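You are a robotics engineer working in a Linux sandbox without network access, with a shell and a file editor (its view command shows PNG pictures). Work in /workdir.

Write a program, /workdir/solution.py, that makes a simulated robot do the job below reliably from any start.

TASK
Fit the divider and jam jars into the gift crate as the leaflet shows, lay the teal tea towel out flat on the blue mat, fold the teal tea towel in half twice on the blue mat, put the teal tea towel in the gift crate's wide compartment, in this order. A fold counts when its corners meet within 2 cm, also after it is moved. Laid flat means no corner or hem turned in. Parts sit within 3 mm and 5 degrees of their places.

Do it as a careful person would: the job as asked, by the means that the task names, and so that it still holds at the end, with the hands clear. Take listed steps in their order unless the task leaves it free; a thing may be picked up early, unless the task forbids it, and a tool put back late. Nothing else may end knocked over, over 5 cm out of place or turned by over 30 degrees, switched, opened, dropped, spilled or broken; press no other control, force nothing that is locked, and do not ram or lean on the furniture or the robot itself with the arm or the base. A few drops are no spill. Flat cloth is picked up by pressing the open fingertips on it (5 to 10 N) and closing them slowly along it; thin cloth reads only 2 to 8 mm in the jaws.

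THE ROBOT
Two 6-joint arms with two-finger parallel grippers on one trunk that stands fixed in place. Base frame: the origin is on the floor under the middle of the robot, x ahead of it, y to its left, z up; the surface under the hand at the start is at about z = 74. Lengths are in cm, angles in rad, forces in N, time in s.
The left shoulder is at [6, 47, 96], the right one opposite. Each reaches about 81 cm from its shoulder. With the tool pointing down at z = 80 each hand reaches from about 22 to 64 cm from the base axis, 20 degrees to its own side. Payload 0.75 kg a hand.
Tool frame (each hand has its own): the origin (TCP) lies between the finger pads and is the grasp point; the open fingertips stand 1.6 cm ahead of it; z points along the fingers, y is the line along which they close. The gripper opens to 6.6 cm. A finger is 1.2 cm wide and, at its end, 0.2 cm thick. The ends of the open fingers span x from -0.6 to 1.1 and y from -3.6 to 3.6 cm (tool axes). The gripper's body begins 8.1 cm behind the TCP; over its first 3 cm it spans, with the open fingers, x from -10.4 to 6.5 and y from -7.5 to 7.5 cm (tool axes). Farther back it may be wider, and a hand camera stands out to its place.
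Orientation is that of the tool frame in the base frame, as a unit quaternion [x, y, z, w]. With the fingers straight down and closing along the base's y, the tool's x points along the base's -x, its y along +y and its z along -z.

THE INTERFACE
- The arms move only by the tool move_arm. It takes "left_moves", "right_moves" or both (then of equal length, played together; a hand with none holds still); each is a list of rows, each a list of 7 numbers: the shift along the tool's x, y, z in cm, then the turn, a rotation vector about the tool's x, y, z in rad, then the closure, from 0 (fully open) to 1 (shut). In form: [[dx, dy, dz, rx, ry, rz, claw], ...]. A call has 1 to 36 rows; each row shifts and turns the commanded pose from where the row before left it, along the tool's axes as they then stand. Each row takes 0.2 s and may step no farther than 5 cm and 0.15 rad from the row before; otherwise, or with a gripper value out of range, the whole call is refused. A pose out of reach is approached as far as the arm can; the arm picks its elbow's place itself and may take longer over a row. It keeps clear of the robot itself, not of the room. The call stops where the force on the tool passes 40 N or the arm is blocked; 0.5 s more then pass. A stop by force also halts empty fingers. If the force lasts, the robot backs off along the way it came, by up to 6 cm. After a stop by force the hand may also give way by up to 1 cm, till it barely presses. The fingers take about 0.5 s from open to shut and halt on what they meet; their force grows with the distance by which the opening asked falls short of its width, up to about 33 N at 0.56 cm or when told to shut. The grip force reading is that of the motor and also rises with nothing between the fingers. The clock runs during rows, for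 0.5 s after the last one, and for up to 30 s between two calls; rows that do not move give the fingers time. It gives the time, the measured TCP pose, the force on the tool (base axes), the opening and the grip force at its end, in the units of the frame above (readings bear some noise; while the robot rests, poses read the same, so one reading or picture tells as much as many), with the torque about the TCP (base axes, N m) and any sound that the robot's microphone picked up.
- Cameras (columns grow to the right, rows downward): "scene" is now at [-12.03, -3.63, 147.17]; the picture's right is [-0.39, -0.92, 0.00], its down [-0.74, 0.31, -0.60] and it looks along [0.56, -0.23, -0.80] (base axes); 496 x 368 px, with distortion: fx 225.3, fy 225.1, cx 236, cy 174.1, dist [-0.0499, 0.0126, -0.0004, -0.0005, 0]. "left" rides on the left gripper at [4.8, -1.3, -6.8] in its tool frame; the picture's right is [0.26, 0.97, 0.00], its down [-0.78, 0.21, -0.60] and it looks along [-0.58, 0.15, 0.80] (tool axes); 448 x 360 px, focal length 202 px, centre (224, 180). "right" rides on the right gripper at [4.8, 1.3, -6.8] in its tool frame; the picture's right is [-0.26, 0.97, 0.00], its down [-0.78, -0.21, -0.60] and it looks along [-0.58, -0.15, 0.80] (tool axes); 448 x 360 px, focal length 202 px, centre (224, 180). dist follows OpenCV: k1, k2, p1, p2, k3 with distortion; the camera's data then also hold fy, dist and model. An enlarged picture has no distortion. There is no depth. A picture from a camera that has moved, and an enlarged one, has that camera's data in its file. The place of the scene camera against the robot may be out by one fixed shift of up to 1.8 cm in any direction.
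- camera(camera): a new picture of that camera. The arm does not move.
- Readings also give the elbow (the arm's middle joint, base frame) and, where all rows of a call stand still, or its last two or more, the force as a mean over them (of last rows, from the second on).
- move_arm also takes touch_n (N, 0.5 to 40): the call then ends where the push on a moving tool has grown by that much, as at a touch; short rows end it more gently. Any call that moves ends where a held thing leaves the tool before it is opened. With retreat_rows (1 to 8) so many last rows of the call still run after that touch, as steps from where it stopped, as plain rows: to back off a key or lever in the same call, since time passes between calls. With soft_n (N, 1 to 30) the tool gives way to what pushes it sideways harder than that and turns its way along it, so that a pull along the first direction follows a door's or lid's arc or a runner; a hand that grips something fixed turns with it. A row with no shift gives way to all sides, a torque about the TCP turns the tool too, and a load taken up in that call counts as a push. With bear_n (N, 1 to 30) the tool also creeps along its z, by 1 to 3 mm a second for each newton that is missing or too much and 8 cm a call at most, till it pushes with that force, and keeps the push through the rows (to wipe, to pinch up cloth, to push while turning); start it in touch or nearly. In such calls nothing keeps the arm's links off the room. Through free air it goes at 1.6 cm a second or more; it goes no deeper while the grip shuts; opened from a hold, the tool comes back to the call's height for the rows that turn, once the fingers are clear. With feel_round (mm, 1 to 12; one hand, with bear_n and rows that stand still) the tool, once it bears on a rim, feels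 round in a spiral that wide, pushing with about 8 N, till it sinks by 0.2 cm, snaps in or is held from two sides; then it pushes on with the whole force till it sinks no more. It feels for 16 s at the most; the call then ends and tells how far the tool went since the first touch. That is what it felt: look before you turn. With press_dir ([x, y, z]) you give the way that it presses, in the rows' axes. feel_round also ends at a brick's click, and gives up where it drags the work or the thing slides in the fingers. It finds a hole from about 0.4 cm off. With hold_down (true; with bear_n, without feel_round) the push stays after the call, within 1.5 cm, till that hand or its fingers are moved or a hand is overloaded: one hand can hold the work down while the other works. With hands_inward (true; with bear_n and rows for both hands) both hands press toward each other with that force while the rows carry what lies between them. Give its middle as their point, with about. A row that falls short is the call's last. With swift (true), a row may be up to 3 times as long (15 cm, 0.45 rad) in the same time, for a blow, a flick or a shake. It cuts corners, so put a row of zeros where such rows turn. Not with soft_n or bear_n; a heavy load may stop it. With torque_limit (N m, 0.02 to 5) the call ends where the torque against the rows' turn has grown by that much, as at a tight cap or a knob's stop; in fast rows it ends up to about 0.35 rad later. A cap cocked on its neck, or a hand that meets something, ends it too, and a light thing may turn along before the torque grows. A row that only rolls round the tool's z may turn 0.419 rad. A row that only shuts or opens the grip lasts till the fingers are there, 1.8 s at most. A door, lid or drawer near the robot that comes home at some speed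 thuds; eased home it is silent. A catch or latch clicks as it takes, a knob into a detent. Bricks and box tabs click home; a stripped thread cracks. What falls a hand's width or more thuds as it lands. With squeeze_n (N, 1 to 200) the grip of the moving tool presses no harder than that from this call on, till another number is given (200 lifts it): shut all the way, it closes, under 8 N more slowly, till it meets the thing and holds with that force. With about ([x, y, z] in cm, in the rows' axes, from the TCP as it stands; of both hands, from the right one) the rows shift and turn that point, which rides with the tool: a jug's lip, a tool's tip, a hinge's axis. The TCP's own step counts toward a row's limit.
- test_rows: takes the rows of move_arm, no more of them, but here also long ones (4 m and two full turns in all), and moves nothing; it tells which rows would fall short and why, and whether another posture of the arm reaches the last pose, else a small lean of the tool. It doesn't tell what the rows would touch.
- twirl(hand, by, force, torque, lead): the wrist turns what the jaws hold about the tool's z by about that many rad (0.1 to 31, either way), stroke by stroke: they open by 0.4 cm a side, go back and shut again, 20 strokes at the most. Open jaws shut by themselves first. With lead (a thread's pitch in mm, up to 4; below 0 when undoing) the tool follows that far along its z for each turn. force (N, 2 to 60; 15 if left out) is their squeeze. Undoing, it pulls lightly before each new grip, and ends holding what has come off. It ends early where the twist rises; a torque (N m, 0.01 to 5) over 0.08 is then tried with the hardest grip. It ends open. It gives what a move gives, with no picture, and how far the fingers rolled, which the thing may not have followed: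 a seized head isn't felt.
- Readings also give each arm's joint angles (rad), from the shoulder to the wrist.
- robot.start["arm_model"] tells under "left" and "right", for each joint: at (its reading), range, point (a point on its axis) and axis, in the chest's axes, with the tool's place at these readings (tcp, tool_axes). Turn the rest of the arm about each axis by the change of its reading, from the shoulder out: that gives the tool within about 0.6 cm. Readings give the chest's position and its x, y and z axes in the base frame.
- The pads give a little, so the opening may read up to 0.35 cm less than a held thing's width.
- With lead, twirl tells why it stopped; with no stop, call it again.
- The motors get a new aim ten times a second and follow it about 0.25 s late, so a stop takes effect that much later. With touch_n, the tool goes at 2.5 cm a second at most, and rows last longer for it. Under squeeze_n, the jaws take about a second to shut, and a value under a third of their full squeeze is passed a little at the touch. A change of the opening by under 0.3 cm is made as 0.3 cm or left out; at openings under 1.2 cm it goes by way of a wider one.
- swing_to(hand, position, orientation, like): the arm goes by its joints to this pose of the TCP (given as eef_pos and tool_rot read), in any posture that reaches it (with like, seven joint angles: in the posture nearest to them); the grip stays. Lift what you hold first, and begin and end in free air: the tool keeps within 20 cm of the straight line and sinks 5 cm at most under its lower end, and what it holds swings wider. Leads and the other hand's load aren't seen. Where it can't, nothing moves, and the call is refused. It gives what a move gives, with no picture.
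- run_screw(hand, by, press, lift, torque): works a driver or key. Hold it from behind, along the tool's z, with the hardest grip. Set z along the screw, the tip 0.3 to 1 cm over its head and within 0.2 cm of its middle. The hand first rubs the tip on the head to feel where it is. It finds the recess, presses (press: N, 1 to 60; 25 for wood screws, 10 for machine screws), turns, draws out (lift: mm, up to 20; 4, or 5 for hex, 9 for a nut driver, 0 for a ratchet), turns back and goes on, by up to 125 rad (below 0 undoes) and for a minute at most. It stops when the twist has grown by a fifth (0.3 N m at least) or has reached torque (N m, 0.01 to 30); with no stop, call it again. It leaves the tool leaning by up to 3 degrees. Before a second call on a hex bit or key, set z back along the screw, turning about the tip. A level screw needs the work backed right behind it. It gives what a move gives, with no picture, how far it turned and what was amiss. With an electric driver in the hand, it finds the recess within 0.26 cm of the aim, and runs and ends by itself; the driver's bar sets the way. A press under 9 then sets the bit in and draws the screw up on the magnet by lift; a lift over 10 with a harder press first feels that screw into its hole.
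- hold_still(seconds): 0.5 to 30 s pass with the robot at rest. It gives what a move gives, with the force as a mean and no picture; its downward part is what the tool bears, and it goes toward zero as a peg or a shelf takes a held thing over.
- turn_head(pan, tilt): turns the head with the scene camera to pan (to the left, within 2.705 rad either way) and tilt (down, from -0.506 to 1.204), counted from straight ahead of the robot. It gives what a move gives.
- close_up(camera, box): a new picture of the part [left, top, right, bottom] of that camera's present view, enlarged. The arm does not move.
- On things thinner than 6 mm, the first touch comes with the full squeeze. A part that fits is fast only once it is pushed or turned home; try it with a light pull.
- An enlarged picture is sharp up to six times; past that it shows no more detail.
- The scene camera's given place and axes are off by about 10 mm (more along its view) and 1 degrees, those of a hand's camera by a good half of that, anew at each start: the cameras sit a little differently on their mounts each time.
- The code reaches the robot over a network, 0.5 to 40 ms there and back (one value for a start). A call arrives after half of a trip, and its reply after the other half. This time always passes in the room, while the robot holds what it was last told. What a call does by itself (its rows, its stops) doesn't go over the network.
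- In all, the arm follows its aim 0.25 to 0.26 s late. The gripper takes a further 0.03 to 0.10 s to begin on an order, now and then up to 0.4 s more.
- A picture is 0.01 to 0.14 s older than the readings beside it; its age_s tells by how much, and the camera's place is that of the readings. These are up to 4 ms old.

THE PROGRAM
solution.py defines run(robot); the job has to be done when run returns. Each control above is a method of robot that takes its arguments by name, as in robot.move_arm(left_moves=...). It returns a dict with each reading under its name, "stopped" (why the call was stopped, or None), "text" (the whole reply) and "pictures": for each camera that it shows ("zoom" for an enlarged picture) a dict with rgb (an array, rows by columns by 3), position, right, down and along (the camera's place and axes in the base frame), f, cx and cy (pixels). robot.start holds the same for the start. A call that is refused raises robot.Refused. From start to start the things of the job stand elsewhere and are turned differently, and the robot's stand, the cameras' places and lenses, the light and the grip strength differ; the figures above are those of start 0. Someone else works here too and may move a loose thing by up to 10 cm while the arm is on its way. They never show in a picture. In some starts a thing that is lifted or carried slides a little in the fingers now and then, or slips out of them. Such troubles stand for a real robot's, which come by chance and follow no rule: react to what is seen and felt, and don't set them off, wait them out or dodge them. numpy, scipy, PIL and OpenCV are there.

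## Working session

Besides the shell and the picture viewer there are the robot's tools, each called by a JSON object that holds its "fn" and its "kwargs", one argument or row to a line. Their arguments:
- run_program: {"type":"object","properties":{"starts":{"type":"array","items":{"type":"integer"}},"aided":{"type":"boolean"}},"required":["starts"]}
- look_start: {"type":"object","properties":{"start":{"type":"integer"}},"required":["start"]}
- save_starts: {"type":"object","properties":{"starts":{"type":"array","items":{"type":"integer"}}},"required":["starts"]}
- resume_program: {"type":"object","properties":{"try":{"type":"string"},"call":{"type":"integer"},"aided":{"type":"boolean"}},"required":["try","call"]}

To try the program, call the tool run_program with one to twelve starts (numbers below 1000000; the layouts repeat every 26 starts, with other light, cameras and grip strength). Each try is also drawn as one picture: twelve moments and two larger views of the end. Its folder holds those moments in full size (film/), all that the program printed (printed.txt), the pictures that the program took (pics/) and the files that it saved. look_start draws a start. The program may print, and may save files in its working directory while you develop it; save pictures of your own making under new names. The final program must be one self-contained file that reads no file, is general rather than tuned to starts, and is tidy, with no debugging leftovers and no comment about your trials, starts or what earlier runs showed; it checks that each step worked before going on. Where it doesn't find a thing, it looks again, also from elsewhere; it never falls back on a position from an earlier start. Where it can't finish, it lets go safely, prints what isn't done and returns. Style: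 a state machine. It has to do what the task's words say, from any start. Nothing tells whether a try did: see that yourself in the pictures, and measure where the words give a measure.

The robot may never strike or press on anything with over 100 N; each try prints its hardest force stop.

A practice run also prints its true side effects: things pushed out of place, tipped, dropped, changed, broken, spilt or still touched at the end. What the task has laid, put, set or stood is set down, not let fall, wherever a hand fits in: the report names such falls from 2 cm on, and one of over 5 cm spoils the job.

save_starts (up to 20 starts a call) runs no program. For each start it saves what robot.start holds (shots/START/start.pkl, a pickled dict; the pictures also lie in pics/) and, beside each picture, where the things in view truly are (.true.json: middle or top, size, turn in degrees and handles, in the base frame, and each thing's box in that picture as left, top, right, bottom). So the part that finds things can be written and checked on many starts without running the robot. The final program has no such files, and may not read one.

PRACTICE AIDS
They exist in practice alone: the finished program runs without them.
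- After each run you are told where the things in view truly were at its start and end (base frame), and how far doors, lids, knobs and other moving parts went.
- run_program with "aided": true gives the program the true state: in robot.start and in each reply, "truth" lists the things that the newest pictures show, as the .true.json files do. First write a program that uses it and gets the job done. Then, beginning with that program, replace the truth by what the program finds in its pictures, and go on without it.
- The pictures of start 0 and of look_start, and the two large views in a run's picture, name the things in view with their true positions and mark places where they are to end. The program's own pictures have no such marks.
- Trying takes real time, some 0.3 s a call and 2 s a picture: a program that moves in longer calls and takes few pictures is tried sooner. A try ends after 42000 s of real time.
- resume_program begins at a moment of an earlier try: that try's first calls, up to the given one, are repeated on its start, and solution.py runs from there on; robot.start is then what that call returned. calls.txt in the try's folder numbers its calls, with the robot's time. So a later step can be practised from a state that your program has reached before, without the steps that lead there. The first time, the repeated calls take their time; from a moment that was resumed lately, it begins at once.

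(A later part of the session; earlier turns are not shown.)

```bash
cd /workdir; mkdir -p tmp; cat > tmp/sheet.py <<'E'
import json,pickle,numpy as np,cv2
for s in range(26):
    t=json.load(open(f'shots/{s}/pics/000_scene.true.json'))['things']
    st=pickle.load(open(f'shots/{s}/start.pkl','rb'))
    print('---',s,st['left_eef_pos'],st['right_eef_pos'],st['head pan, tilt'],st['pictures']['scene']['position'], st['arm_model']['left']['point'][1])
    for x in t:
        x=dict(x);x.pop('box',None);x.pop('tilt',None)
        print('   ',*x.values())
for k in range(3):
  ims=[cv2.imread(f'shots/{s}/pics/000_scene.png') if s<26 else np.zeros((368,496,3),np.uint8) for s in range(9*k,9*k+9)]
  cv2.imwrite(f'tmp/sheet{k}.png',np.vstack([np.hstack(ims[i*3:i*3+3]) for i in range(3)]))
E
python3 tmp/sheet.py
```

```text
--- 0 [28.95, -0.85, 98.54] [36.36, -41.29, 111.1] [-0.396, 0.925] [-12.03  -3.63 147.17] [6.0, 47.0, 0.0]
    crate divider [51.5, -46.5, 77.0] [1.2, 26.8, 4.8] 170.0 [74.6, 79.4]
    strawberry jam jar [39.1, -49.0, 78.0] [4.6, 4.6, 6.8] 170.0 [74.6, 81.4]
    quince jam jar [44.8, -54.3, 78.0] [4.6, 4.6, 6.8] 170.0 [74.6, 81.4]
    gooseberry jam jar [40.6, -40.1, 78.0] [4.6, 4.6, 6.8] 170.0 [74.6, 81.4]
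    rhubarb jam jar [47.7, -37.0, 78.0] [4.6, 4.6, 6.8] 170.0 [74.6, 81.4]
    blackberry jam jar [46.2, -45.6, 78.0] [4.6, 4.6, 6.8] 170.0 [74.6, 81.4]
    teal tea towel [45.3, 19.8, 75.5] [[25.1, 19.1, 75.4], [27.9, 12.3, 75.8], [56.1, 5.2, 74.1], [67.8, 21.8, 74.1]] 79.4 [[56.1, 5.2, 74.1], [66.2, 19.0, 74.1], [25.9, 18.1, 74.1], [34.6, 8.8, 74.1]] 0.37
    blue mat [45.0, -7.0, 74.0] [52.0, 42.0] -90.0
    gift crate's wide compartment [45.5, -45.5, 74.6] [21.0, 27.0] 170.0
    gift crate [49.0, -46.1, 76.1] [29.5, 28.4, 4.2] 170.0 [74.0, 78.2]
--- 1 [28.89, -1.95, 98.48] [39.69, -40.86, 109.3] [-0.162, 1.058] [-12.59  -1.34 146.  ] [6.0, 47.0, 0.0]
    crate divider [37.8, -46.5, 77.0] [1.2, 26.8, 4.8] -14.0 [74.6, 79.4]
    strawberry jam jar [50.3, -44.9, 78.0] [4.6, 4.6, 6.8] -14.0 [74.6, 81.4]
    quince jam jar [45.0, -39.2, 78.0] [4.6, 4.6, 6.8] -14.0 [74.6, 81.4]
    gooseberry jam jar [48.2, -53.7, 78.0] [4.6, 4.6, 6.8] -14.0 [74.6, 81.4]
    rhubarb jam jar [40.8, -56.3, 78.0] [4.6, 4.6, 6.8] -14.0 [74.6, 81.4]
    blackberry jam jar [42.9, -47.8, 78.0] [4.6, 4.6, 6.8] -14.0 [74.6, 81.4]
    teal tea towel [44.0, 20.8, 75.5] [[23.8, 20.3, 75.6], [26.1, 14.4, 75.8], [54.7, 6.0, 74.1], [66.6, 22.5, 74.1]] 79.3 [[54.7, 6.0, 74.1], [65.0, 19.7, 74.1], [24.6, 19.6, 74.1], [32.3, 9.9, 74.1]] 0.37
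    blue mat [45.0, -7.0, 74.0] [52.0, 42.0] -90.0
    gift crate's wide compartment [43.7, -47.9, 74.6] [21.0, 27.0] -14.0
    gift crate [40.2, -47.1, 76.1] [29.5, 28.4, 4.2] -14.0 [74.0, 78.2]
--- 2 [34.5, 8.07, 103.68] [38.54, -29.3, 105.9] [-0.105, 0.759] [-10.11  -1.12 148.84] [6.0, 47.0, 0.0]
    crate divider [50.6, -40.5, 77.0] [1.2, 26.8, 4.8] -5.0 [74.6, 79.4]
    strawberry jam jar [62.7, -37.0, 78.0] [4.6, 4.6, 6.8] -5.0 [74.6, 81.4]
    quince jam jar [56.6, -32.2, 78.0] [4.6, 4.6, 6.8] -5.0 [74.6, 81.4]
    gooseberry jam jar [62.0, -45.9, 78.0] [4.6, 4.6, 6.8] -5.0 [74.6, 81.4]
    rhubarb jam jar [55.2, -49.7, 78.0] [4.6, 4.6, 6.8] -5.0 [74.6, 81.4]
    blackberry jam jar [55.9, -40.9, 78.0] [4.6, 4.6, 6.8] -5.0 [74.6, 81.4]
    teal tea towel [47.5, 28.4, 75.5] [[28.4, 35.1, 75.7], [28.5, 27.9, 75.9], [52.0, 10.7, 74.1], [69.1, 21.8, 74.1]] 79.3 [[52.0, 10.7, 74.1], [66.6, 19.8, 74.1], [28.9, 34.3, 74.1], [33.5, 22.2, 74.1]] 0.37
    blue mat [45.0, 3.0, 74.0] [52.0, 42.0] -90.0
    gift crate's wide compartment [56.7, -41.0, 74.6] [21.0, 27.0] -5.0
    gift crate [53.1, -40.7, 76.1] [29.5, 28.4, 4.2] -5.0 [74.0, 78.2]
--- 3 [28.79, -3.22, 98.45] [40.75, -38.46, 109.22] [-0.25, 0.88] [-11.22  -2.42 147.61] [6.0, 47.0, 0.0]
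    crate divider [41.2, -50.1, 77.0] [1.2, 26.8, 4.8] 91.0 [74.6, 79.4]
    strawberry jam jar [36.6, -38.4, 78.0] [4.6, 4.6, 6.8] 91.0 [74.6, 81.4]
    quince jam jar [32.4, -44.9, 78.0] [4.6, 4.6, 6.8] 91.0 [74.6, 81.4]
    gooseberry jam jar [45.6, -38.2, 78.0] [4.6, 4.6, 6.8] 91.0 [74.6, 81.4]
    rhubarb jam jar [50.0, -44.7, 78.0] [4.6, 4.6, 6.8] 91.0 [74.6, 81.4]
    blackberry jam jar [41.2, -44.8, 78.0] [4.6, 4.6, 6.8] 91.0 [74.6, 81.4]
    teal tea towel [44.6, 17.2, 75.5] [[24.3, 18.0, 75.0], [27.0, 10.8, 75.9], [54.7, 1.9, 74.1], [67.2, 18.0, 74.1]] 79.4 [[54.7, 1.9, 74.1], [65.5, 15.2, 74.1], [25.1, 16.7, 74.1], [33.4, 6.8, 74.1]] 0.37
    blue mat [45.0, -7.0, 74.0] [52.0, 42.0] -90.0
    gift crate [41.2, -47.6, 76.1] [29.5, 28.4, 4.2] 91.0 [74.0, 78.2]
    jam gift leaflet [75.8, -32.7, 87.3] [42.0, 19.3, 26.5] -92.0 [74.0, 100.5]
--- 4 [28.8, -2.66, 98.51] [30.25, -35.18, 107.93] [-0.269, 1.051] [-12.71  -2.2  146.06] [6.0, 47.0, 0.0]
    crate divider [43.0, -48.0, 77.0] [1.2, 26.8, 4.8] -90.0 [74.6, 79.4]
    strawberry jam jar [47.5, -59.8, 78.0] [4.6, 4.6, 6.8] -90.0 [74.6, 81.4]
    quince jam jar [51.8, -53.3, 78.0] [4.6, 4.6, 6.8] -90.0 [74.6, 81.4]
    gooseberry jam jar [38.5, -59.8, 78.0] [4.6, 4.6, 6.8] -90.0 [74.6, 81.4]
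    rhubarb jam jar [34.2, -53.3, 78.0] [4.6, 4.6, 6.8] -90.0 [74.6, 81.4]
    blackberry jam jar [43.0, -53.3, 78.0] [4.6, 4.6, 6.8] -90.0 [74.6, 81.4]
    teal tea towel [46.3, 22.7, 75.5] [[26.1, 23.0, 75.7], [28.5, 16.2, 75.9], [56.2, 7.4, 74.1], [68.9, 23.4, 74.1]] 79.3 [[56.2, 7.4, 74.1], [67.2, 20.7, 74.1], [26.8, 22.4, 74.1], [35.0, 12.3, 74.1]] 0.37
    blue mat [45.0, -7.0, 74.0] [52.0, 42.0] -90.0
    gift crate's wide compartment [43.0, -54.1, 74.6] [21.0, 27.0] -90.0
    gift crate [43.0, -50.5, 76.1] [29.5, 28.4, 4.2] -90.0 [74.0, 78.2]
--- 5 [28.96, -0.65, 98.56] [34.39, -36.35, 105.02] [-0.087, 0.878] [-10.96  -0.85 147.61] [6.0, 47.0, 0.0]
    crate divider [48.3, -49.6, 77.0] [1.2, 26.8, 4.8] -99.0 [74.6, 79.4]
    strawberry jam jar [50.9, -62.0, 78.0] [4.6, 4.6, 6.8] -99.0 [74.6, 81.4]
    quince jam jar [56.1, -56.3, 78.0] [4.6, 4.6, 6.8] -99.0 [74.6, 81.4]
    gooseberry jam jar [42.0, -60.6, 78.0] [4.6, 4.6, 6.8] -99.0 [74.6, 81.4]
    rhubarb jam jar [38.8, -53.5, 78.0] [4.6, 4.6, 6.8] -99.0 [74.6, 81.4]
    blackberry jam jar [47.5, -54.9, 78.0] [4.6, 4.6, 6.8] -99.0 [74.6, 81.4]
    teal tea towel [44.6, 22.6, 75.5] [[24.7, 25.7, 75.7], [26.1, 18.6, 75.9], [52.3, 6.1, 74.1], [67.1, 20.2, 74.1]] 79.3 [[52.3, 6.1, 74.1], [65.0, 17.6, 74.1], [25.3, 25.0, 74.1], [32.0, 13.9, 74.1]] 0.37
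    blue mat [45.0, -7.0, 74.0] [52.0, 42.0] -90.0
    gift crate's wide compartment [47.3, -55.6, 74.6] [21.0, 27.0] -99.0
    gift crate [47.9, -52.1, 76.1] [29.5, 28.4, 4.2] -99.0 [74.0, 78.2]
--- 6 [28.94, 2.07, 104.59] [33.65, -37.67, 108.24] [-0.162, 0.988] [-11.95  -1.44 146.6 ] [6.0, 47.0, 0.0]
    crate divider [43.1, -50.1, 77.0] [1.2, 26.8, 4.8] 58.0 [74.6, 79.4]
    strawberry jam jar [45.6, -37.7, 78.0] [4.6, 4.6, 6.8] 58.0 [74.6, 81.4]
    quince jam jar [38.5, -40.9, 78.0] [4.6, 4.6, 6.8] 58.0 [74.6, 81.4]
    gooseberry jam jar [53.2, -42.6, 78.0] [4.6, 4.6, 6.8] 58.0 [74.6, 81.4]
    rhubarb jam jar [53.3, -50.4, 78.0] [4.6, 4.6, 6.8] 58.0 [74.6, 81.4]
    blackberry jam jar [45.9, -45.6, 78.0] [4.6, 4.6, 6.8] 58.0 [74.6, 81.4]
    teal tea towel [46.9, 21.2, 75.5] [[26.7, 21.7, 75.7], [29.0, 14.9, 75.9], [56.6, 5.7, 74.1], [69.5, 21.5, 74.1]] 79.3 [[56.6, 5.7, 74.1], [67.7, 18.8, 74.1], [27.4, 21.1, 74.1], [35.4, 11.0, 74.1]] 0.37
    blue mat [45.0, -7.0, 74.0] [52.0, 42.0] -90.0
    gift crate's wide compartment [46.3, -45.0, 74.6] [21.0, 27.0] 58.0
    gift crate [44.4, -48.0, 76.1] [29.5, 28.4, 4.2] 58.0 [74.0, 78.2]
--- 7 [28.45, 5.89, 105.67] [33.81, -31.59, 111.59] [-0.037, 1.005] [-12.    -0.31 146.45] [6.0, 47.0, 0.0]
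    crate divider [53.8, -39.8, 77.0] [1.2, 26.8, 4.8] -86.0 [74.6, 79.4]
    strawberry jam jar [59.1, -51.3, 78.0] [4.6, 4.6, 6.8] -86.0 [74.6, 81.4]
    quince jam jar [63.0, -44.5, 78.0] [4.6, 4.6, 6.8] -86.0 [74.6, 81.4]
    gooseberry jam jar [50.2, -51.9, 78.0] [4.6, 4.6, 6.8] -86.0 [74.6, 81.4]
    rhubarb jam jar [45.4, -45.7, 78.0] [4.6, 4.6, 6.8] -86.0 [74.6, 81.4]
    blackberry jam jar [54.2, -45.1, 78.0] [4.6, 4.6, 6.8] -86.0 [74.6, 81.4]
    teal tea towel [40.3, 27.7, 75.4] [[20.0, 27.2, 74.3], [22.0, 22.1, 75.8], [51.6, 13.1, 74.1], [62.7, 30.2, 74.1]] 79.1 [[51.6, 13.1, 74.1], [61.3, 27.3, 74.1], [20.9, 25.6, 74.1], [29.0, 16.1, 74.1]] 0.37
    blue mat [45.0, 3.0, 74.0] [52.0, 42.0] -90.0
    gift crate's wide compartment [54.2, -45.9, 74.6] [21.0, 27.0] -86.0
    gift crate [54.0, -42.3, 76.1] [29.5, 28.4, 4.2] -86.0 [74.0, 78.2]
--- 8 [35.27, 3.08, 98.62] [40.31, -38.63, 107.22] [-0.223, 0.848] [-10.94  -2.22 147.91] [6.0, 47.0, 0.0]
    crate divider [49.7, -43.9, 77.0] [1.2, 26.8, 4.8] -175.0 [74.6, 79.4]
    strawberry jam jar [38.3, -49.3, 78.0] [4.6, 4.6, 6.8] -175.0 [74.6, 81.4]
    quince jam jar [45.1, -53.1, 78.0] [4.6, 4.6, 6.8] -175.0 [74.6, 81.4]
    gooseberry jam jar [37.6, -40.4, 78.0] [4.6, 4.6, 6.8] -175.0 [74.6, 81.4]
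    rhubarb jam jar [43.7, -35.6, 78.0] [4.6, 4.6, 6.8] -175.0 [74.6, 81.4]
    blackberry jam jar [44.4, -44.3, 78.0] [4.6, 4.6, 6.8] -175.0 [74.6, 81.4]
    teal tea towel [45.0, 18.0, 75.5] [[24.8, 16.2, 75.2], [28.3, 9.2, 75.9], [56.9, 4.2, 74.1], [67.3, 21.7, 74.1]] 79.4 [[56.9, 4.2, 74.1], [66.0, 18.7, 74.1], [25.8, 15.1, 74.1], [35.2, 6.3, 74.1]] 0.37
    blue mat [45.0, -7.0, 74.0] [52.0, 42.0] -90.0
    gift crate [47.2, -44.1, 76.1] [29.5, 28.4, 4.2] -175.0 [74.0, 78.2]
--- 9 [28.88, -1.7, 98.54] [33.05, -39.82, 106.85] [-0.18, 0.946] [-11.63  -1.65 146.97] [6.0, 47.0, 0.0]
    crate divider [49.2, -46.9, 77.0] [1.2, 26.8, 4.8] 24.0 [74.6, 79.4]
    strawberry jam jar [58.2, -38.0, 78.0] [4.6, 4.6, 6.8] 24.0 [74.6, 81.4]
    quince jam jar [50.5, -36.7, 78.0] [4.6, 4.6, 6.8] 24.0 [74.6, 81.4]
    gooseberry jam jar [61.8, -46.2, 78.0] [4.6, 4.6, 6.8] 24.0 [74.6, 81.4]
    rhubarb jam jar [57.6, -52.8, 78.0] [4.6, 4.6, 6.8] 24.0 [74.6, 81.4]
    blackberry jam jar [54.1, -44.8, 78.0] [4.6, 4.6, 6.8] 24.0 [74.6, 81.4]
    teal tea towel [41.4, 19.9, 75.4] [[21.3, 17.4, 75.2], [24.7, 11.0, 75.9], [53.7, 6.3, 74.1], [63.5, 24.1, 74.1]] 79.3 [[53.7, 6.3, 74.1], [62.3, 21.1, 74.1], [22.2, 16.3, 74.1], [31.5, 7.5, 74.1]] 0.37
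    blue mat [45.0, -7.0, 74.0] [52.0, 42.0] -90.0
    gift crate's wide compartment [54.8, -44.5, 74.6] [21.0, 27.0] 24.0
    gift crate [51.5, -45.9, 76.1] [29.5, 28.4, 4.2] 24.0 [74.0, 78.2]
--- 10 [35.37, 1.01, 98.55] [37.66, -39.77, 110.11] [-0.22, 1.033] [-12.45  -1.85 146.21] [6.0, 47.0, 0.0]
    crate divider [47.2, -48.4, 77.0] [1.2, 26.8, 4.8] 140.0 [74.6, 79.4]
    strawberry jam jar [35.3, -44.3, 78.0] [4.6, 4.6, 6.8] 140.0 [74.6, 81.4]
    quince jam jar [37.5, -51.7, 78.0] [4.6, 4.6, 6.8] 140.0 [74.6, 81.4]
    gooseberry jam jar [41.1, -37.4, 78.0] [4.6, 4.6, 6.8] 140.0 [74.6, 81.4]
    rhubarb jam jar [48.8, -38.3, 78.0] [4.6, 4.6, 6.8] 140.0 [74.6, 81.4]
    blackberry jam jar [43.2, -45.0, 78.0] [4.6, 4.6, 6.8] 140.0 [74.6, 81.4]
    teal tea towel [44.0, 22.9, 75.5] [[25.4, 30.7, 75.7], [25.1, 23.5, 75.9], [47.5, 5.0, 74.1], [65.2, 15.1, 74.1]] 79.3 [[47.5, 5.0, 74.1], [62.6, 13.2, 74.1], [25.8, 29.9, 74.1], [29.7, 17.5, 74.1]] 0.37
    blue mat [45.0, -7.0, 74.0] [52.0, 42.0] -90.0
    gift crate's wide compartment [42.6, -44.5, 74.6] [21.0, 27.0] 140.0
    gift crate [45.3, -46.8, 76.1] [29.5, 28.4, 4.2] 140.0 [74.0, 78.2]
--- 11 [28.83, -2.73, 98.52] [39.05, -38.62, 102.8] [-0.276, 0.84] [-11.    -2.75 148.01] [6.0, 47.0, 0.0]
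    crate divider [51.4, -51.7, 77.0] [1.2, 26.8, 4.8] 135.0 [74.6, 79.4]
    strawberry jam jar [39.8, -46.5, 78.0] [4.6, 4.6, 6.8] 135.0 [74.6, 81.4]
    quince jam jar [41.4, -54.1, 78.0] [4.6, 4.6, 6.8] 135.0 [74.6, 81.4]
    gooseberry jam jar [46.2, -40.1, 78.0] [4.6, 4.6, 6.8] 135.0 [74.6, 81.4]
    rhubarb jam jar [53.8, -41.7, 78.0] [4.6, 4.6, 6.8] 135.0 [74.6, 81.4]
    blackberry jam jar [47.6, -47.9, 78.0] [4.6, 4.6, 6.8] 135.0 [74.6, 81.4]
    teal tea towel [46.0, 20.6, 75.5] [[26.0, 17.6, 75.6], [29.6, 11.0, 75.9], [58.5, 7.4, 74.1], [68.1, 25.4, 74.1]] 79.3 [[58.5, 7.4, 74.1], [66.9, 22.3, 74.1], [26.9, 16.9, 74.1], [36.7, 8.5, 74.1]] 0.37
    blue mat [45.0, -7.0, 74.0] [52.0, 42.0] -90.0
    gift crate's wide compartment [47.1, -47.4, 74.6] [21.0, 27.0] 135.0
    gift crate [49.6, -49.9, 76.1] [29.5, 28.4, 4.2] 135.0 [74.0, 78.2]
--- 12 [35.42, -0.54, 98.5] [29.7, -34.15, 105.52] [-0.293, 0.843] [-11.08  -2.9  147.97] [6.0, 47.0, 0.0]
    crate divider [45.8, -45.3, 77.0] [1.2, 26.8, 4.8] -103.0 [74.6, 79.4]
    strawberry jam jar [47.7, -57.8, 78.0] [4.6, 4.6, 6.8] -103.0 [74.6, 81.4]
    quince jam jar [53.3, -52.4, 78.0] [4.6, 4.6, 6.8] -103.0 [74.6, 81.4]
    gooseberry jam jar [38.9, -55.8, 78.0] [4.6, 4.6, 6.8] -103.0 [74.6, 81.4]
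    rhubarb jam jar [36.1, -48.5, 78.0] [4.6, 4.6, 6.8] -103.0 [74.6, 81.4]
    blackberry jam jar [44.7, -50.4, 78.0] [4.6, 4.6, 6.8] -103.0 [74.6, 81.4]
    teal tea towel [48.3, 22.9, 75.5] [[29.2, 29.6, 75.7], [29.4, 22.4, 75.9], [52.8, 5.2, 74.1], [69.9, 16.3, 74.1]] 79.3 [[52.8, 5.2, 74.1], [67.4, 14.2, 74.1], [29.7, 28.8, 74.1], [34.4, 16.7, 74.1]] 0.37
    blue mat [45.0, -7.0, 74.0] [52.0, 42.0] -90.0
    gift crate's wide compartment [44.5, -51.2, 74.6] [21.0, 27.0] -103.0
    gift crate [45.3, -47.7, 76.1] [29.5, 28.4, 4.2] -103.0 [74.0, 78.2]
--- 13 [28.99, -0.62, 104.37] [40.36, -41.25, 104.65] [-0.086, 1.035] [-12.3   -0.72 146.18] [6.0, 47.0, 0.0]
    crate divider [54.7, -46.2, 77.0] [1.2, 26.8, 4.8] -107.0 [74.6, 79.4]
    strawberry jam jar [55.6, -58.8, 78.0] [4.6, 4.6, 6.8] -107.0 [74.6, 81.4]
    quince jam jar [61.6, -53.9, 78.0] [4.6, 4.6, 6.8] -107.0 [74.6, 81.4]
    gooseberry jam jar [47.0, -56.2, 78.0] [4.6, 4.6, 6.8] -107.0 [74.6, 81.4]
    rhubarb jam jar [44.8, -48.7, 78.0] [4.6, 4.6, 6.8] -107.0 [74.6, 81.4]
    blackberry jam jar [53.2, -51.3, 78.0] [4.6, 4.6, 6.8] -107.0 [74.6, 81.4]
    teal tea towel [46.6, 18.7, 75.5] [[26.7, 22.3, 75.7], [27.8, 15.2, 75.8], [54.0, 2.1, 74.1], [69.0, 15.9, 74.1]] 79.3 [[54.0, 2.1, 74.1], [66.9, 13.4, 74.1], [27.3, 21.6, 74.1], [33.4, 10.0, 74.1]] 0.37
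    blue mat [45.0, -7.0, 74.0] [52.0, 42.0] -90.0
    gift crate's wide compartment [53.0, -52.0, 74.6] [21.0, 27.0] -107.0
    gift crate [54.0, -48.6, 76.1] [29.5, 28.4, 4.2] -107.0 [74.0, 78.2]
--- 14 [28.96, -0.66, 98.53] [29.78, -35.98, 103.39] [-0.077, 1.08] [-12.73  -0.62 145.82] [6.0, 47.0, 0.0]
    crate divider [44.6, -43.8, 77.0] [1.2, 26.8, 4.8] -80.0 [74.6, 79.4]
    strawberry jam jar [51.0, -54.7, 78.0] [4.6, 4.6, 6.8] -80.0 [74.6, 81.4]
    quince jam jar [54.1, -47.6, 78.0] [4.6, 4.6, 6.8] -80.0 [74.6, 81.4]
    gooseberry jam jar [42.1, -56.2, 78.0] [4.6, 4.6, 6.8] -80.0 [74.6, 81.4]
    rhubarb jam jar [36.8, -50.5, 78.0] [4.6, 4.6, 6.8] -80.0 [74.6, 81.4]
    blackberry jam jar [45.5, -49.1, 78.0] [4.6, 4.6, 6.8] -80.0 [74.6, 81.4]
    teal tea towel [41.7, 20.7, 75.5] [[21.5, 19.8, 75.5], [24.3, 13.2, 75.8], [52.9, 6.2, 74.1], [64.2, 23.1, 74.1]] 79.3 [[52.9, 6.2, 74.1], [62.7, 20.2, 74.1], [22.3, 18.9, 74.1], [30.9, 9.3, 74.1]] 0.37
    blue mat [45.0, -7.0, 74.0] [52.0, 42.0] -90.0
    gift crate's wide compartment [45.6, -49.8, 74.6] [21.0, 27.0] -80.0
    gift crate [45.0, -46.3, 76.1] [29.5, 28.4, 4.2] -80.0 [74.0, 78.2]
--- 15 [28.93, -0.7, 98.55] [37.9, -38.55, 101.09] [-0.335, 0.85] [-11.26  -3.29 147.9 ] [6.0, 47.0, 0.0]
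    crate divider [51.0, -53.6, 77.0] [1.2, 26.8, 4.8] 111.0 [74.6, 79.4]
    strawberry jam jar [42.5, -44.3, 78.0] [4.6, 4.6, 6.8] 111.0 [74.6, 81.4]
    quince jam jar [40.9, -51.9, 78.0] [4.6, 4.6, 6.8] 111.0 [74.6, 81.4]
    gooseberry jam jar [50.9, -41.0, 78.0] [4.6, 4.6, 6.8] 111.0 [74.6, 81.4]
    rhubarb jam jar [57.3, -45.5, 78.0] [4.6, 4.6, 6.8] 111.0 [74.6, 81.4]
    blackberry jam jar [49.1, -48.7, 78.0] [4.6, 4.6, 6.8] 111.0 [74.6, 81.4]
    teal tea towel [47.2, 18.5, 75.5] [[27.3, 22.0, 75.6], [28.5, 14.9, 75.9], [54.6, 1.9, 74.1], [69.6, 15.6, 74.1]] 79.3 [[54.6, 1.9, 74.1], [67.5, 13.2, 74.1], [27.9, 21.2, 74.1], [34.3, 10.1, 74.1]] 0.37
    blue mat [45.0, -7.0, 74.0] [52.0, 42.0] -90.0
    gift crate's wide compartment [48.8, -48.0, 74.6] [21.0, 27.0] 111.0
    gift crate [50.1, -51.3, 76.1] [29.5, 28.4, 4.2] 111.0 [74.0, 78.2]
--- 16 [35.2, 4.07, 98.55] [41.84, -35.07, 106.43] [-0.049, 0.916] [-11.24  -0.47 147.25] [6.0, 47.0, 0.0]
    crate divider [47.0, -41.7, 77.0] [1.2, 26.8, 4.8] -99.0 [74.6, 79.4]
    strawberry jam jar [49.7, -54.1, 78.0] [4.6, 4.6, 6.8] -99.0 [74.6, 81.4]
    quince jam jar [54.9, -48.3, 78.0] [4.6, 4.6, 6.8] -99.0 [74.6, 81.4]
    gooseberry jam jar [40.8, -52.7, 78.0] [4.6, 4.6, 6.8] -99.0 [74.6, 81.4]
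    rhubarb jam jar [37.5, -45.7, 78.0] [4.6, 4.6, 6.8] -99.0 [74.6, 81.4]
    blackberry jam jar [46.2, -47.0, 78.0] [4.6, 4.6, 6.8] -99.0 [74.6, 81.4]
    teal tea towel [42.2, 23.7, 75.5] [[22.3, 21.6, 75.5], [25.5, 14.9, 75.8], [54.1, 9.9, 74.1], [64.5, 27.4, 74.1]] 79.4 [[54.1, 9.9, 74.1], [63.2, 24.4, 74.1], [23.0, 20.7, 74.1], [32.5, 12.0, 74.1]] 0.37
    blue mat [40.0, -2.0, 74.0] [52.0, 42.0] -90.0
    gift crate's wide compartment [46.1, -47.7, 74.6] [21.0, 27.0] -99.0
    gift crate [46.6, -44.2, 76.1] [29.5, 28.4, 4.2] -99.0 [74.0, 78.2]
--- 17 [39.46, 46.95, 102.59] [35.9, -44.35, 102.97] [-0.291, 1.03] [-12.57  -2.43 146.23] [6.0, 47.0, 0.0]
    crate divider [43.0, -48.0, 77.0] [1.2, 26.8, 4.8] -90.0 [74.6, 79.4]
    strawberry jam jar [47.5, -59.8, 78.0] [4.6, 4.6, 6.8] -90.0 [74.6, 81.4]
    quince jam jar [51.8, -53.3, 78.0] [4.6, 4.6, 6.8] -90.0 [74.6, 81.4]
    gooseberry jam jar [38.5, -59.8, 78.0] [4.6, 4.6, 6.8] -90.0 [74.6, 81.4]
    rhubarb jam jar [34.2, -53.3, 78.0] [4.6, 4.6, 6.8] -90.0 [74.6, 81.4]
    blackberry jam jar [43.0, -53.3, 78.0] [4.6, 4.6, 6.8] -90.0 [74.6, 81.4]
    teal tea towel [42.7, 16.1, 75.4] [[23.1, 20.2, 74.1], [23.8, 12.5, 75.6], [50.3, -0.6, 74.1], [65.1, 13.4, 74.1]] 79.3 [[50.3, -0.6, 74.1], [63.0, 10.9, 74.1], [23.4, 18.5, 74.1], [29.5, 7.2, 74.1]] 0.37
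    blue mat [45.0, -7.0, 74.0] [52.0, 42.0] -90.0
    gift crate's wide compartment [43.0, -54.1, 74.6] [21.0, 27.0] -90.0
    gift crate [43.0, -50.5, 76.1] [29.5, 28.4, 4.2] -90.0 [74.0, 78.2]
--- 18 [28.96, -0.79, 101.76] [35.83, -35.43, 103.79] [-0.188, 0.93] [-11.51  -1.75 147.12] [6.0, 47.0, 0.0]
    crate divider [49.2, -42.7, 77.0] [1.2, 26.8, 4.8] -95.0 [74.6, 79.4]
    strawberry jam jar [52.7, -54.8, 78.0] [4.6, 4.6, 6.8] -95.0 [74.6, 81.4]
    quince jam jar [57.5, -48.7, 78.0] [4.6, 4.6, 6.8] -95.0 [74.6, 81.4]
    gooseberry jam jar [43.7, -54.1, 78.0] [4.6, 4.6, 6.8] -95.0 [74.6, 81.4]
    rhubarb jam jar [40.0, -47.3, 78.0] [4.6, 4.6, 6.8] -95.0 [74.6, 81.4]
    blackberry jam jar [48.8, -48.0, 78.0] [4.6, 4.6, 6.8] -95.0 [74.6, 81.4]
    teal tea towel [46.9, 21.2, 75.5] [[26.7, 18.8, 75.6], [30.2, 12.2, 75.9], [58.9, 7.4, 74.1], [69.1, 25.0, 74.1]] 79.3 [[58.9, 7.4, 74.1], [67.8, 22.0, 74.1], [27.6, 18.2, 74.1], [37.3, 9.4, 74.1]] 0.37
    blue mat [45.0, -7.0, 74.0] [52.0, 42.0] -90.0
    gift crate's wide compartment [48.7, -48.8, 74.6] [21.0, 27.0] -95.0
    gift crate [49.0, -45.2, 76.1] [29.5, 28.4, 4.2] -95.0 [74.0, 78.2]
--- 19 [28.81, -3.35, 98.53] [31.72, -33.62, 108.88] [-0.175, 1.033] [-12.37  -1.47 146.21] [6.0, 47.0, 0.0]
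    crate divider [48.2, -49.8, 77.0] [1.2, 26.8, 4.8] 139.0 [74.6, 79.4]
    strawberry jam jar [36.3, -45.6, 78.0] [4.6, 4.6, 6.8] 139.0 [74.6, 81.4]
    quince jam jar [38.4, -53.1, 78.0] [4.6, 4.6, 6.8] 139.0 [74.6, 81.4]
    gooseberry jam jar [42.2, -38.7, 78.0] [4.6, 4.6, 6.8] 139.0 [74.6, 81.4]
    rhubarb jam jar [49.9, -39.7, 78.0] [4.6, 4.6, 6.8] 139.0 [74.6, 81.4]
    blackberry jam jar [44.2, -46.4, 78.0] [4.6, 4.6, 6.8] 139.0 [74.6, 81.4]
    teal tea towel [44.9, 22.9, 75.5] [[25.3, 27.6, 75.7], [26.1, 20.4, 75.9], [51.4, 5.9, 74.1], [67.2, 18.8, 74.1]] 79.3 [[51.4, 5.9, 74.1], [64.9, 16.4, 74.1], [25.8, 26.8, 74.1], [31.7, 15.2, 74.1]] 0.37
    blue mat [45.0, -7.0, 74.0] [52.0, 42.0] -90.0
    gift crate's wide compartment [43.6, -45.9, 74.6] [21.0, 27.0] 139.0
    gift crate [46.3, -48.2, 76.1] [29.5, 28.4, 4.2] 139.0 [74.0, 78.2]
--- 20 [28.98, 1.31, 105.35] [37.72, -45.42, 102.78] [-0.206, 0.972] [-11.89  -1.83 146.73] [6.0, 47.0, 0.0]
    crate divider [46.2, -43.5, 77.0] [1.2, 26.8, 4.8] -104.0 [74.6, 79.4]
    strawberry jam jar [47.7, -56.0, 78.0] [4.6, 4.6, 6.8] -104.0 [74.6, 81.4]
    quince jam jar [53.4, -50.8, 78.0] [4.6, 4.6, 6.8] -104.0 [74.6, 81.4]
    gooseberry jam jar [39.0, -53.8, 78.0] [4.6, 4.6, 6.8] -104.0 [74.6, 81.4]
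    rhubarb jam jar [36.4, -46.5, 78.0] [4.6, 4.6, 6.8] -104.0 [74.6, 81.4]
    blackberry jam jar [44.9, -48.6, 78.0] [4.6, 4.6, 6.8] -104.0 [74.6, 81.4]
    teal tea towel [41.5, 23.2, 75.5] [[21.5, 20.0, 75.7], [25.0, 13.7, 75.9], [53.9, 9.8, 74.1], [63.6, 27.7, 74.1]] 79.3 [[53.9, 9.8, 74.1], [62.4, 24.6, 74.1], [22.3, 19.5, 74.1], [32.1, 11.0, 74.1]] 0.37
    blue mat [40.0, -7.0, 74.0] [52.0, 42.0] -90.0
    gift crate's wide compartment [44.7, -49.4, 74.6] [21.0, 27.0] -104.0
    gift crate [45.6, -45.9, 76.1] [29.5, 28.4, 4.2] -104.0 [74.0, 78.2]
--- 21 [34.96, 5.47, 98.53] [40.12, -36.8, 104.74] [0.009, 1.077] [-1.2670e+01  7.0000e-02  1.4585e+02] [6.0, 47.0, 0.0]
    crate divider [43.0, -38.0, 77.0] [1.2, 26.8, 4.8] -90.0 [74.6, 79.4]
    strawberry jam jar [47.5, -49.8, 78.0] [4.6, 4.6, 6.8] -90.0 [74.6, 81.4]
    quince jam jar [51.8, -43.3, 78.0] [4.6, 4.6, 6.8] -90.0 [74.6, 81.4]
    gooseberry jam jar [38.5, -49.8, 78.0] [4.6, 4.6, 6.8] -90.0 [74.6, 81.4]
    rhubarb jam jar [34.2, -43.3, 78.0] [4.6, 4.6, 6.8] -90.0 [74.6, 81.4]
    blackberry jam jar [43.0, -43.3, 78.0] [4.6, 4.6, 6.8] -90.0 [74.6, 81.4]
    teal tea towel [45.4, 29.4, 75.5] [[67.3, 34.8, 74.1], [25.6, 25.9, 75.3], [29.2, 19.3, 75.9], [58.3, 16.5, 74.1]] 79.3 [[58.3, 16.5, 74.1], [66.2, 31.7, 74.1], [26.4, 24.9, 74.1], [36.3, 16.7, 74.1]] 0.37
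    blue mat [45.0, 3.0, 74.0] [52.0, 42.0] -90.0
    gift crate's wide compartment [43.0, -44.1, 74.6] [21.0, 27.0] -90.0
    gift crate [43.0, -40.5, 76.1] [29.5, 28.4, 4.2] -90.0 [74.0, 78.2]
--- 22 [28.87, -2.55, 98.53] [41.42, -42.49, 109.53] [-0.197, 0.84] [-10.81  -1.98 148.01] [6.0, 47.0, 0.0]
    crate divider [41.5, -48.3, 77.0] [1.2, 26.8, 4.8] 91.0 [74.6, 79.4]
    strawberry jam jar [36.9, -36.6, 78.0] [4.6, 4.6, 6.8] 91.0 [74.6, 81.4]
    quince jam jar [32.7, -43.1, 78.0] [4.6, 4.6, 6.8] 91.0 [74.6, 81.4]
    gooseberry jam jar [45.9, -36.4, 78.0] [4.6, 4.6, 6.8] 91.0 [74.6, 81.4]
    rhubarb jam jar [50.3, -42.9, 78.0] [4.6, 4.6, 6.8] 91.0 [74.6, 81.4]
    blackberry jam jar [41.5, -43.0, 78.0] [4.6, 4.6, 6.8] 91.0 [74.6, 81.4]
    teal tea towel [42.3, 21.4, 75.4] [[63.5, 29.1, 74.1], [22.8, 15.8, 75.4], [27.6, 9.7, 75.9], [56.6, 10.0, 74.1]] 79.2 [[56.6, 10.0, 74.1], [62.8, 26.0, 74.1], [23.8, 15.1, 74.1], [35.0, 8.0, 74.1]] 0.37
    blue mat [45.0, -7.0, 74.0] [52.0, 42.0] -90.0
    gift crate [41.5, -45.8, 76.1] [29.5, 28.4, 4.2] 91.0 [74.0, 78.2]
--- 23 [28.87, -2.68, 98.42] [30.26, -38.26, 104.85] [-0.394, 0.972] [-12.39  -3.46 146.74] [6.0, 47.0, 0.0]
    crate divider [44.0, -45.0, 77.0] [1.2, 26.8, 4.8] -161.0 [74.6, 79.4]
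    strawberry jam jar [34.3, -53.1, 78.0] [4.6, 4.6, 6.8] -161.0 [74.6, 81.4]
    quince jam jar [41.8, -55.0, 78.0] [4.6, 4.6, 6.8] -161.0 [74.6, 81.4]
    gooseberry jam jar [31.3, -44.6, 78.0] [4.6, 4.6, 6.8] -161.0 [74.6, 81.4]
    rhubarb jam jar [36.1, -38.4, 78.0] [4.6, 4.6, 6.8] -161.0 [74.6, 81.4]
    blackberry jam jar [39.0, -46.7, 78.0] [4.6, 4.6, 6.8] -161.0 [74.6, 81.4]
    teal tea towel [42.6, 23.1, 75.5] [[22.5, 20.4, 75.7], [25.7, 14.3, 75.9], [54.6, 9.4, 74.1], [64.8, 27.1, 74.1]] 79.3 [[54.6, 9.4, 74.1], [63.5, 24.1, 74.1], [23.3, 19.9, 74.1], [32.6, 11.1, 74.1]] 0.37
    blue mat [45.0, -7.0, 74.0] [52.0, 42.0] -90.0
    gift crate's wide compartment [38.2, -47.0, 74.6] [21.0, 27.0] -161.0
    gift crate [41.6, -45.8, 76.1] [29.5, 28.4, 4.2] -161.0 [74.0, 78.2]
--- 24 [29.02, -0.94, 100.86] [39.39, -43.31, 104.74] [-0.091, 0.897] [-11.1   -0.87 147.44] [6.0, 47.0, 0.0]
    crate divider [42.5, -45.4, 77.0] [1.2, 26.8, 4.8] 170.0 [74.6, 79.4]
    strawberry jam jar [30.1, -47.9, 78.0] [4.6, 4.6, 6.8] 170.0 [74.6, 81.4]
    quince jam jar [35.7, -53.2, 78.0] [4.6, 4.6, 6.8] 170.0 [74.6, 81.4]
    gooseberry jam jar [31.6, -39.0, 78.0] [4.6, 4.6, 6.8] 170.0 [74.6, 81.4]
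    rhubarb jam jar [38.7, -35.9, 78.0] [4.6, 4.6, 6.8] 170.0 [74.6, 81.4]
    blackberry jam jar [37.2, -44.5, 78.0] [4.6, 4.6, 6.8] 170.0 [74.6, 81.4]
    teal tea towel [44.4, 20.1, 75.5] [[65.7, 27.6, 74.1], [25.0, 14.8, 75.1], [29.4, 8.5, 75.9], [58.6, 8.6, 74.1]] 79.4 [[58.6, 8.6, 74.1], [65.0, 24.5, 74.1], [26.1, 13.7, 74.1], [36.8, 6.8, 74.1]] 0.37
    blue mat [45.0, -7.0, 74.0] [52.0, 42.0] -90.0
    gift crate [40.0, -45.0, 76.1] [29.5, 28.4, 4.2] 170.0 [74.0, 78.2]
--- 25 [35.38, 0.84, 98.57] [29.78, -40.91, 108.91] [-0.278, 0.955] [-11.9   -2.51 146.9 ] [6.0, 47.0, 0.0]
    crate divider [42.4, -44.3, 77.0] [1.2, 26.8, 4.8] -66.0 [74.6, 79.4]
    strawberry jam jar [51.3, -53.2, 78.0] [4.6, 4.6, 6.8] -66.0 [74.6, 81.4]
    quince jam jar [52.6, -45.5, 78.0] [4.6, 4.6, 6.8] -66.0 [74.6, 81.4]
    gooseberry jam jar [43.1, -56.9, 78.0] [4.6, 4.6, 6.8] -66.0 [74.6, 81.4]
    rhubarb jam jar [36.5, -52.8, 78.0] [4.6, 4.6, 6.8] -66.0 [74.6, 81.4]
    blackberry jam jar [44.6, -49.2, 78.0] [4.6, 4.6, 6.8] -66.0 [74.6, 81.4]
    teal tea towel [43.6, 19.4, 75.5] [[65.2, 25.6, 74.1], [24.1, 15.6, 74.8], [27.9, 8.8, 75.9], [57.0, 7.0, 74.1]] 79.4 [[57.0, 7.0, 74.1], [64.3, 22.5, 74.1], [24.9, 14.0, 74.1], [35.2, 6.5, 74.1]] 0.37
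    blue mat [45.0, -7.0, 74.0] [52.0, 42.0] -90.0
    gift crate's wide compartment [44.9, -49.8, 74.6] [21.0, 27.0] -66.0
    gift crate [43.4, -46.6, 76.1] [29.5, 28.4, 4.2] -66.0 [74.0, 78.2]
```

View /workdir/tmp/sheet0.png

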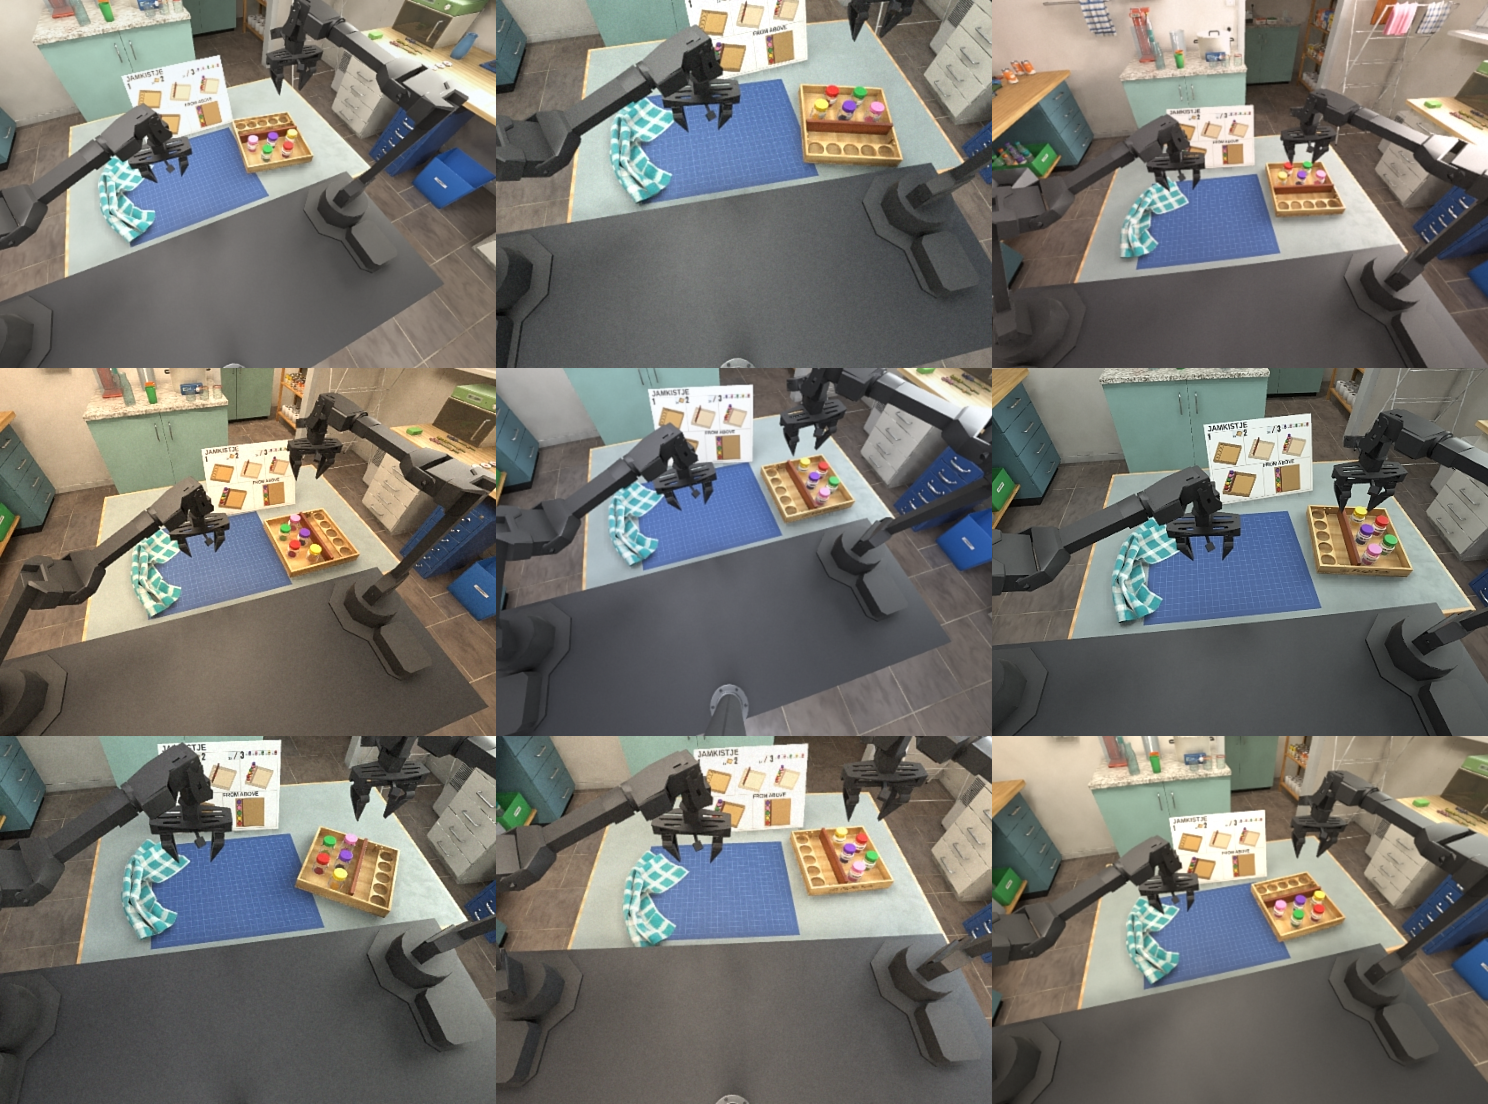

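```bash
cd /workdir; cat > solution.py <<'E'
import numpy as np
from scipy.spatial.transform import Rotation as Rot
def run(robot):
    print([m for m in dir(robot) if not m.startswith('_')])
    r=robot.move_arm(left_moves=[[0,4,-0.3,0,0,0,0]]*12)
    print(r['text']); print(r.keys(), r['pictures'].keys())
    r=robot.turn_head(pan=-0.2,tilt=0.8)
    print(r['text'], r['pictures'].keys())
    r=robot.camera(camera='scene'); print(r['text'], r.keys())
    p=r['pictures']['scene']
    def px(P):
        d=np.array(P)-p['position']; z=d@p['along']
        return p['cx']+p['f']*(d@p['right'])/z, p['cy']+p['f']*(d@p['down'])/z
    def cu(P,w):
        u,v=px(P)
        r=robot.close_up(camera='scene',box=[int(u-w),int(v-w*.75),int(u+w),int(v+w*.75)])
        z=r['pictures']['zoom']; print(r['text'],{k:(v if k!='rgb' else v.shape) for k,v in z.items()})
    cu([76,-20,87],65)
    cu([45,-47,76],50)
    cu([45,20,76],65)
    r=robot.close_up(camera='right',box=[120,35,320,205])
    z=r['pictures']['zoom']; print(r['text'],{k:(v if k!='rgb' else v.shape) for k,v in z.items()})
    r=robot.close_up(camera='right',box=[0,0,448,360])
    z=r['pictures']['zoom']; print(r['text'],{k:(v if k!='rgb' else v.shape) for k,v in z.items()})
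    r=robot.close_up(camera='right',box=[160,140,300,210])
    z=r['pictures']['zoom']; print(r['text'],{k:(v if k!='rgb' else v.shape) for k,v in z.items()})
    print(robot.test_rows(left_moves=[[0,0,10,0,0,0,0],[-60,0,0,0,0,0,0]]))
E
```

```text
(no output)
```

{"fn": "run_program", "kwargs": {
  "starts": [0],
  "aided": true
}}

```text
start 0: the program ran to its end; ended at 4 s after 10 calls; force stops 0; side effects: none; picture: runs/004_start0/film.png
truly, at the start (base frame, cm): crate divider middle [51.5, -46.5, 77.0], turned 170.0 degrees; strawberry jam jar middle [39.1, -49.0, 78.0], turned 170.0 degrees; quince jam jar middle [44.8, -54.3, 78.0], turned 170.0 degrees; gooseberry jam jar middle [40.6, -40.1, 78.0], turned 170.0 degrees; rhubarb jam jar middle [47.7, -37.0, 78.0], turned 170.0 degrees; blackberry jam jar middle [46.2, -45.6, 78.0], turned 170.0 degrees; teal tea towel middle [45.3, 19.8, 75.5], its own corners [[56.1, 5.2, 74.1], [66.2, 19.0, 74.1], [25.9, 18.1, 74.1], [34.6, 8.8, 74.1]], 37% lying open; blue mat top [45.0, -7.0, 74.0], turned -90.0 degrees; gift crate's wide compartment top [45.5, -45.5, 74.6], turned 170.0 degrees; gift crate middle [49.0, -46.1, 76.1], turned 170.0 degrees
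truly, at the end (base frame, cm): crate divider middle [51.5, -46.5, 77.0], turned 170.0 degrees; strawberry jam jar middle [39.1, -49.0, 78.0], turned 170.0 degrees; quince jam jar middle [44.8, -54.3, 78.0], turned 170.0 degrees; gooseberry jam jar middle [40.6, -40.1, 78.0], turned 170.0 degrees; rhubarb jam jar middle [47.7, -37.0, 78.0], turned 170.0 degrees; blackberry jam jar middle [46.2, -45.6, 78.0], turned 170.0 degrees; teal tea towel middle [45.3, 19.8, 75.5], its own corners [[56.1, 5.2, 74.1], [66.2, 19.0, 74.1], [25.9, 18.1, 74.1], [34.6, 8.8, 74.1]], 37% lying open; blue mat top [45.0, -7.0, 74.0], turned -90.0 degrees; gift crate's wide compartment top [45.5, -45.5, 74.6], turned 170.0 degrees; gift crate middle [49.0, -46.1, 76.1], turned 170.0 degrees
[ 0.5658, -0.1531, -0.8102]), 'f': 427.9, 'cx': 232.5, 'cy': 307.1, 'age_s': 0.024, 'rgb': (360, 448, 3)}
1.00 times; it has an f, cx and cy of its own {'position': array([ 31.65, -39.95, 117.84]), 'right': array([ 0.2542,  0.9671, -0.0053]), 'down': array([ 0.7843, -0.2031,  0.5861]), 'along': array([ 0.5658, -0.1531, -0.8102]), 'f': 202.1, 'cx': 224.0, 'cy': 180.0, 'age_s': 0.044, 'rgb': (360, 448, 3)}
3.20 times; it has an f, cx and cy of its own {'position': array([ 31.65, -39.95, 117.84]), 'right': array([ 0.2542,  0.9671, -0.0053]), 'down': array([ 0.7843, -0.2031,  0.5861]), 'along': array([ 0.5658, -0.1531, -0.8102]), 'f': 646.6, 'cx': 204.8, 'cy': 196.0, 'age_s': 0.031, 'rgb': (360, 448, 3)}
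{'stopped': None, 'text': 'left hand would fall short: row 2 (row 2: the arm is stretched; short by 24.8 cm and 0.0 rad; no clear posture reaches the last pose from here)', 'left hand would fall short': 'row 2 (row 2: the arm is stretched; short by 24.8 cm and 0.0 rad; no clear posture reaches the last pose from here)', 'truth': [{'name': 'crate divider', 'centre': [51.5, -46.5, 77.0], 'size': [1.2, 26.8, 4.8], 'yaw': 170.0, 'tilt': 0, 'foot_top_z': [74.6, 79.4]}, {'name': 'strawberry jam jar', 'centre': [39.1, -49.0, 78.0], 'size': [4.6, 4.6, 6.8], 'yaw': 170.0, 'tilt': 0, 'foot_top_z': [74.6, 81.4]}, {'name': 'quince jam jar', 'centre': [44.8, -54.3, 78.0], 'size': [4.6, 4.6, 6.8], 'yaw': 170.0, 'tilt': 0, 'foot_top_z': [74.6, 81.4]}, {'name': 'gooseberry jam jar', 'centre': [40.6, -40.1, 78.0], 'size': [4.6, 4.6, 6.8], 'yaw': 170.0, 'tilt': 0, 'foot_top_z': [74.6, 81.4]}, {'name': 'rhubarb jam jar', 'centre': [47.7, -37.0, 78.0], 'size': [4.6, 4.6, 6.8], 'yaw': 170.0, 'tilt': 0, 'foot_top_z': [74.6, 81.4]}, {'name': 'blackberry jam jar', 'centre': [46.2, -45.6, 78.0], 'size': [4.6, 4.6, 6.8], 'yaw': 170.0, 'tilt': 0, 'foot_top_z': [74.6, 81.4]}, {'name': 'teal tea towel', 'centre': [45.3, 19.8, 75.5], 'corners': [[25.1, 19.1, 75.4], [27.9, 12.3, 75.8], [56.1, 5.2, 74.1], [67.8, 21.8, 74.1]], 'top_z': 79.4, 'own_corners': [[56.1, 5.2, 74.1], [66.2, 19.0, 74.1], [25.9, 18.1, 74.1], [34.6, 8.8, 74.1]], 'lies_open': 0.37}, {'name': 'blue mat', 'top': [45.0, -7.0, 74.0], 'size': [52.0, 42.0], 'yaw': -90.0}, {'name': "gift crate's wide compartment", 'top': [45.5, -45.5, 74.6], 'size': [21.0, 27.0], 'yaw': 170.0}, {'name': 'gift crate', 'centre': [49.0, -46.1, 76.1], 'size': [29.5, 28.4, 4.2], 'yaw': 170.0, 'tilt': 0, 'foot_top_z': [74.0, 78.2]}], 'pictures': {}}
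```

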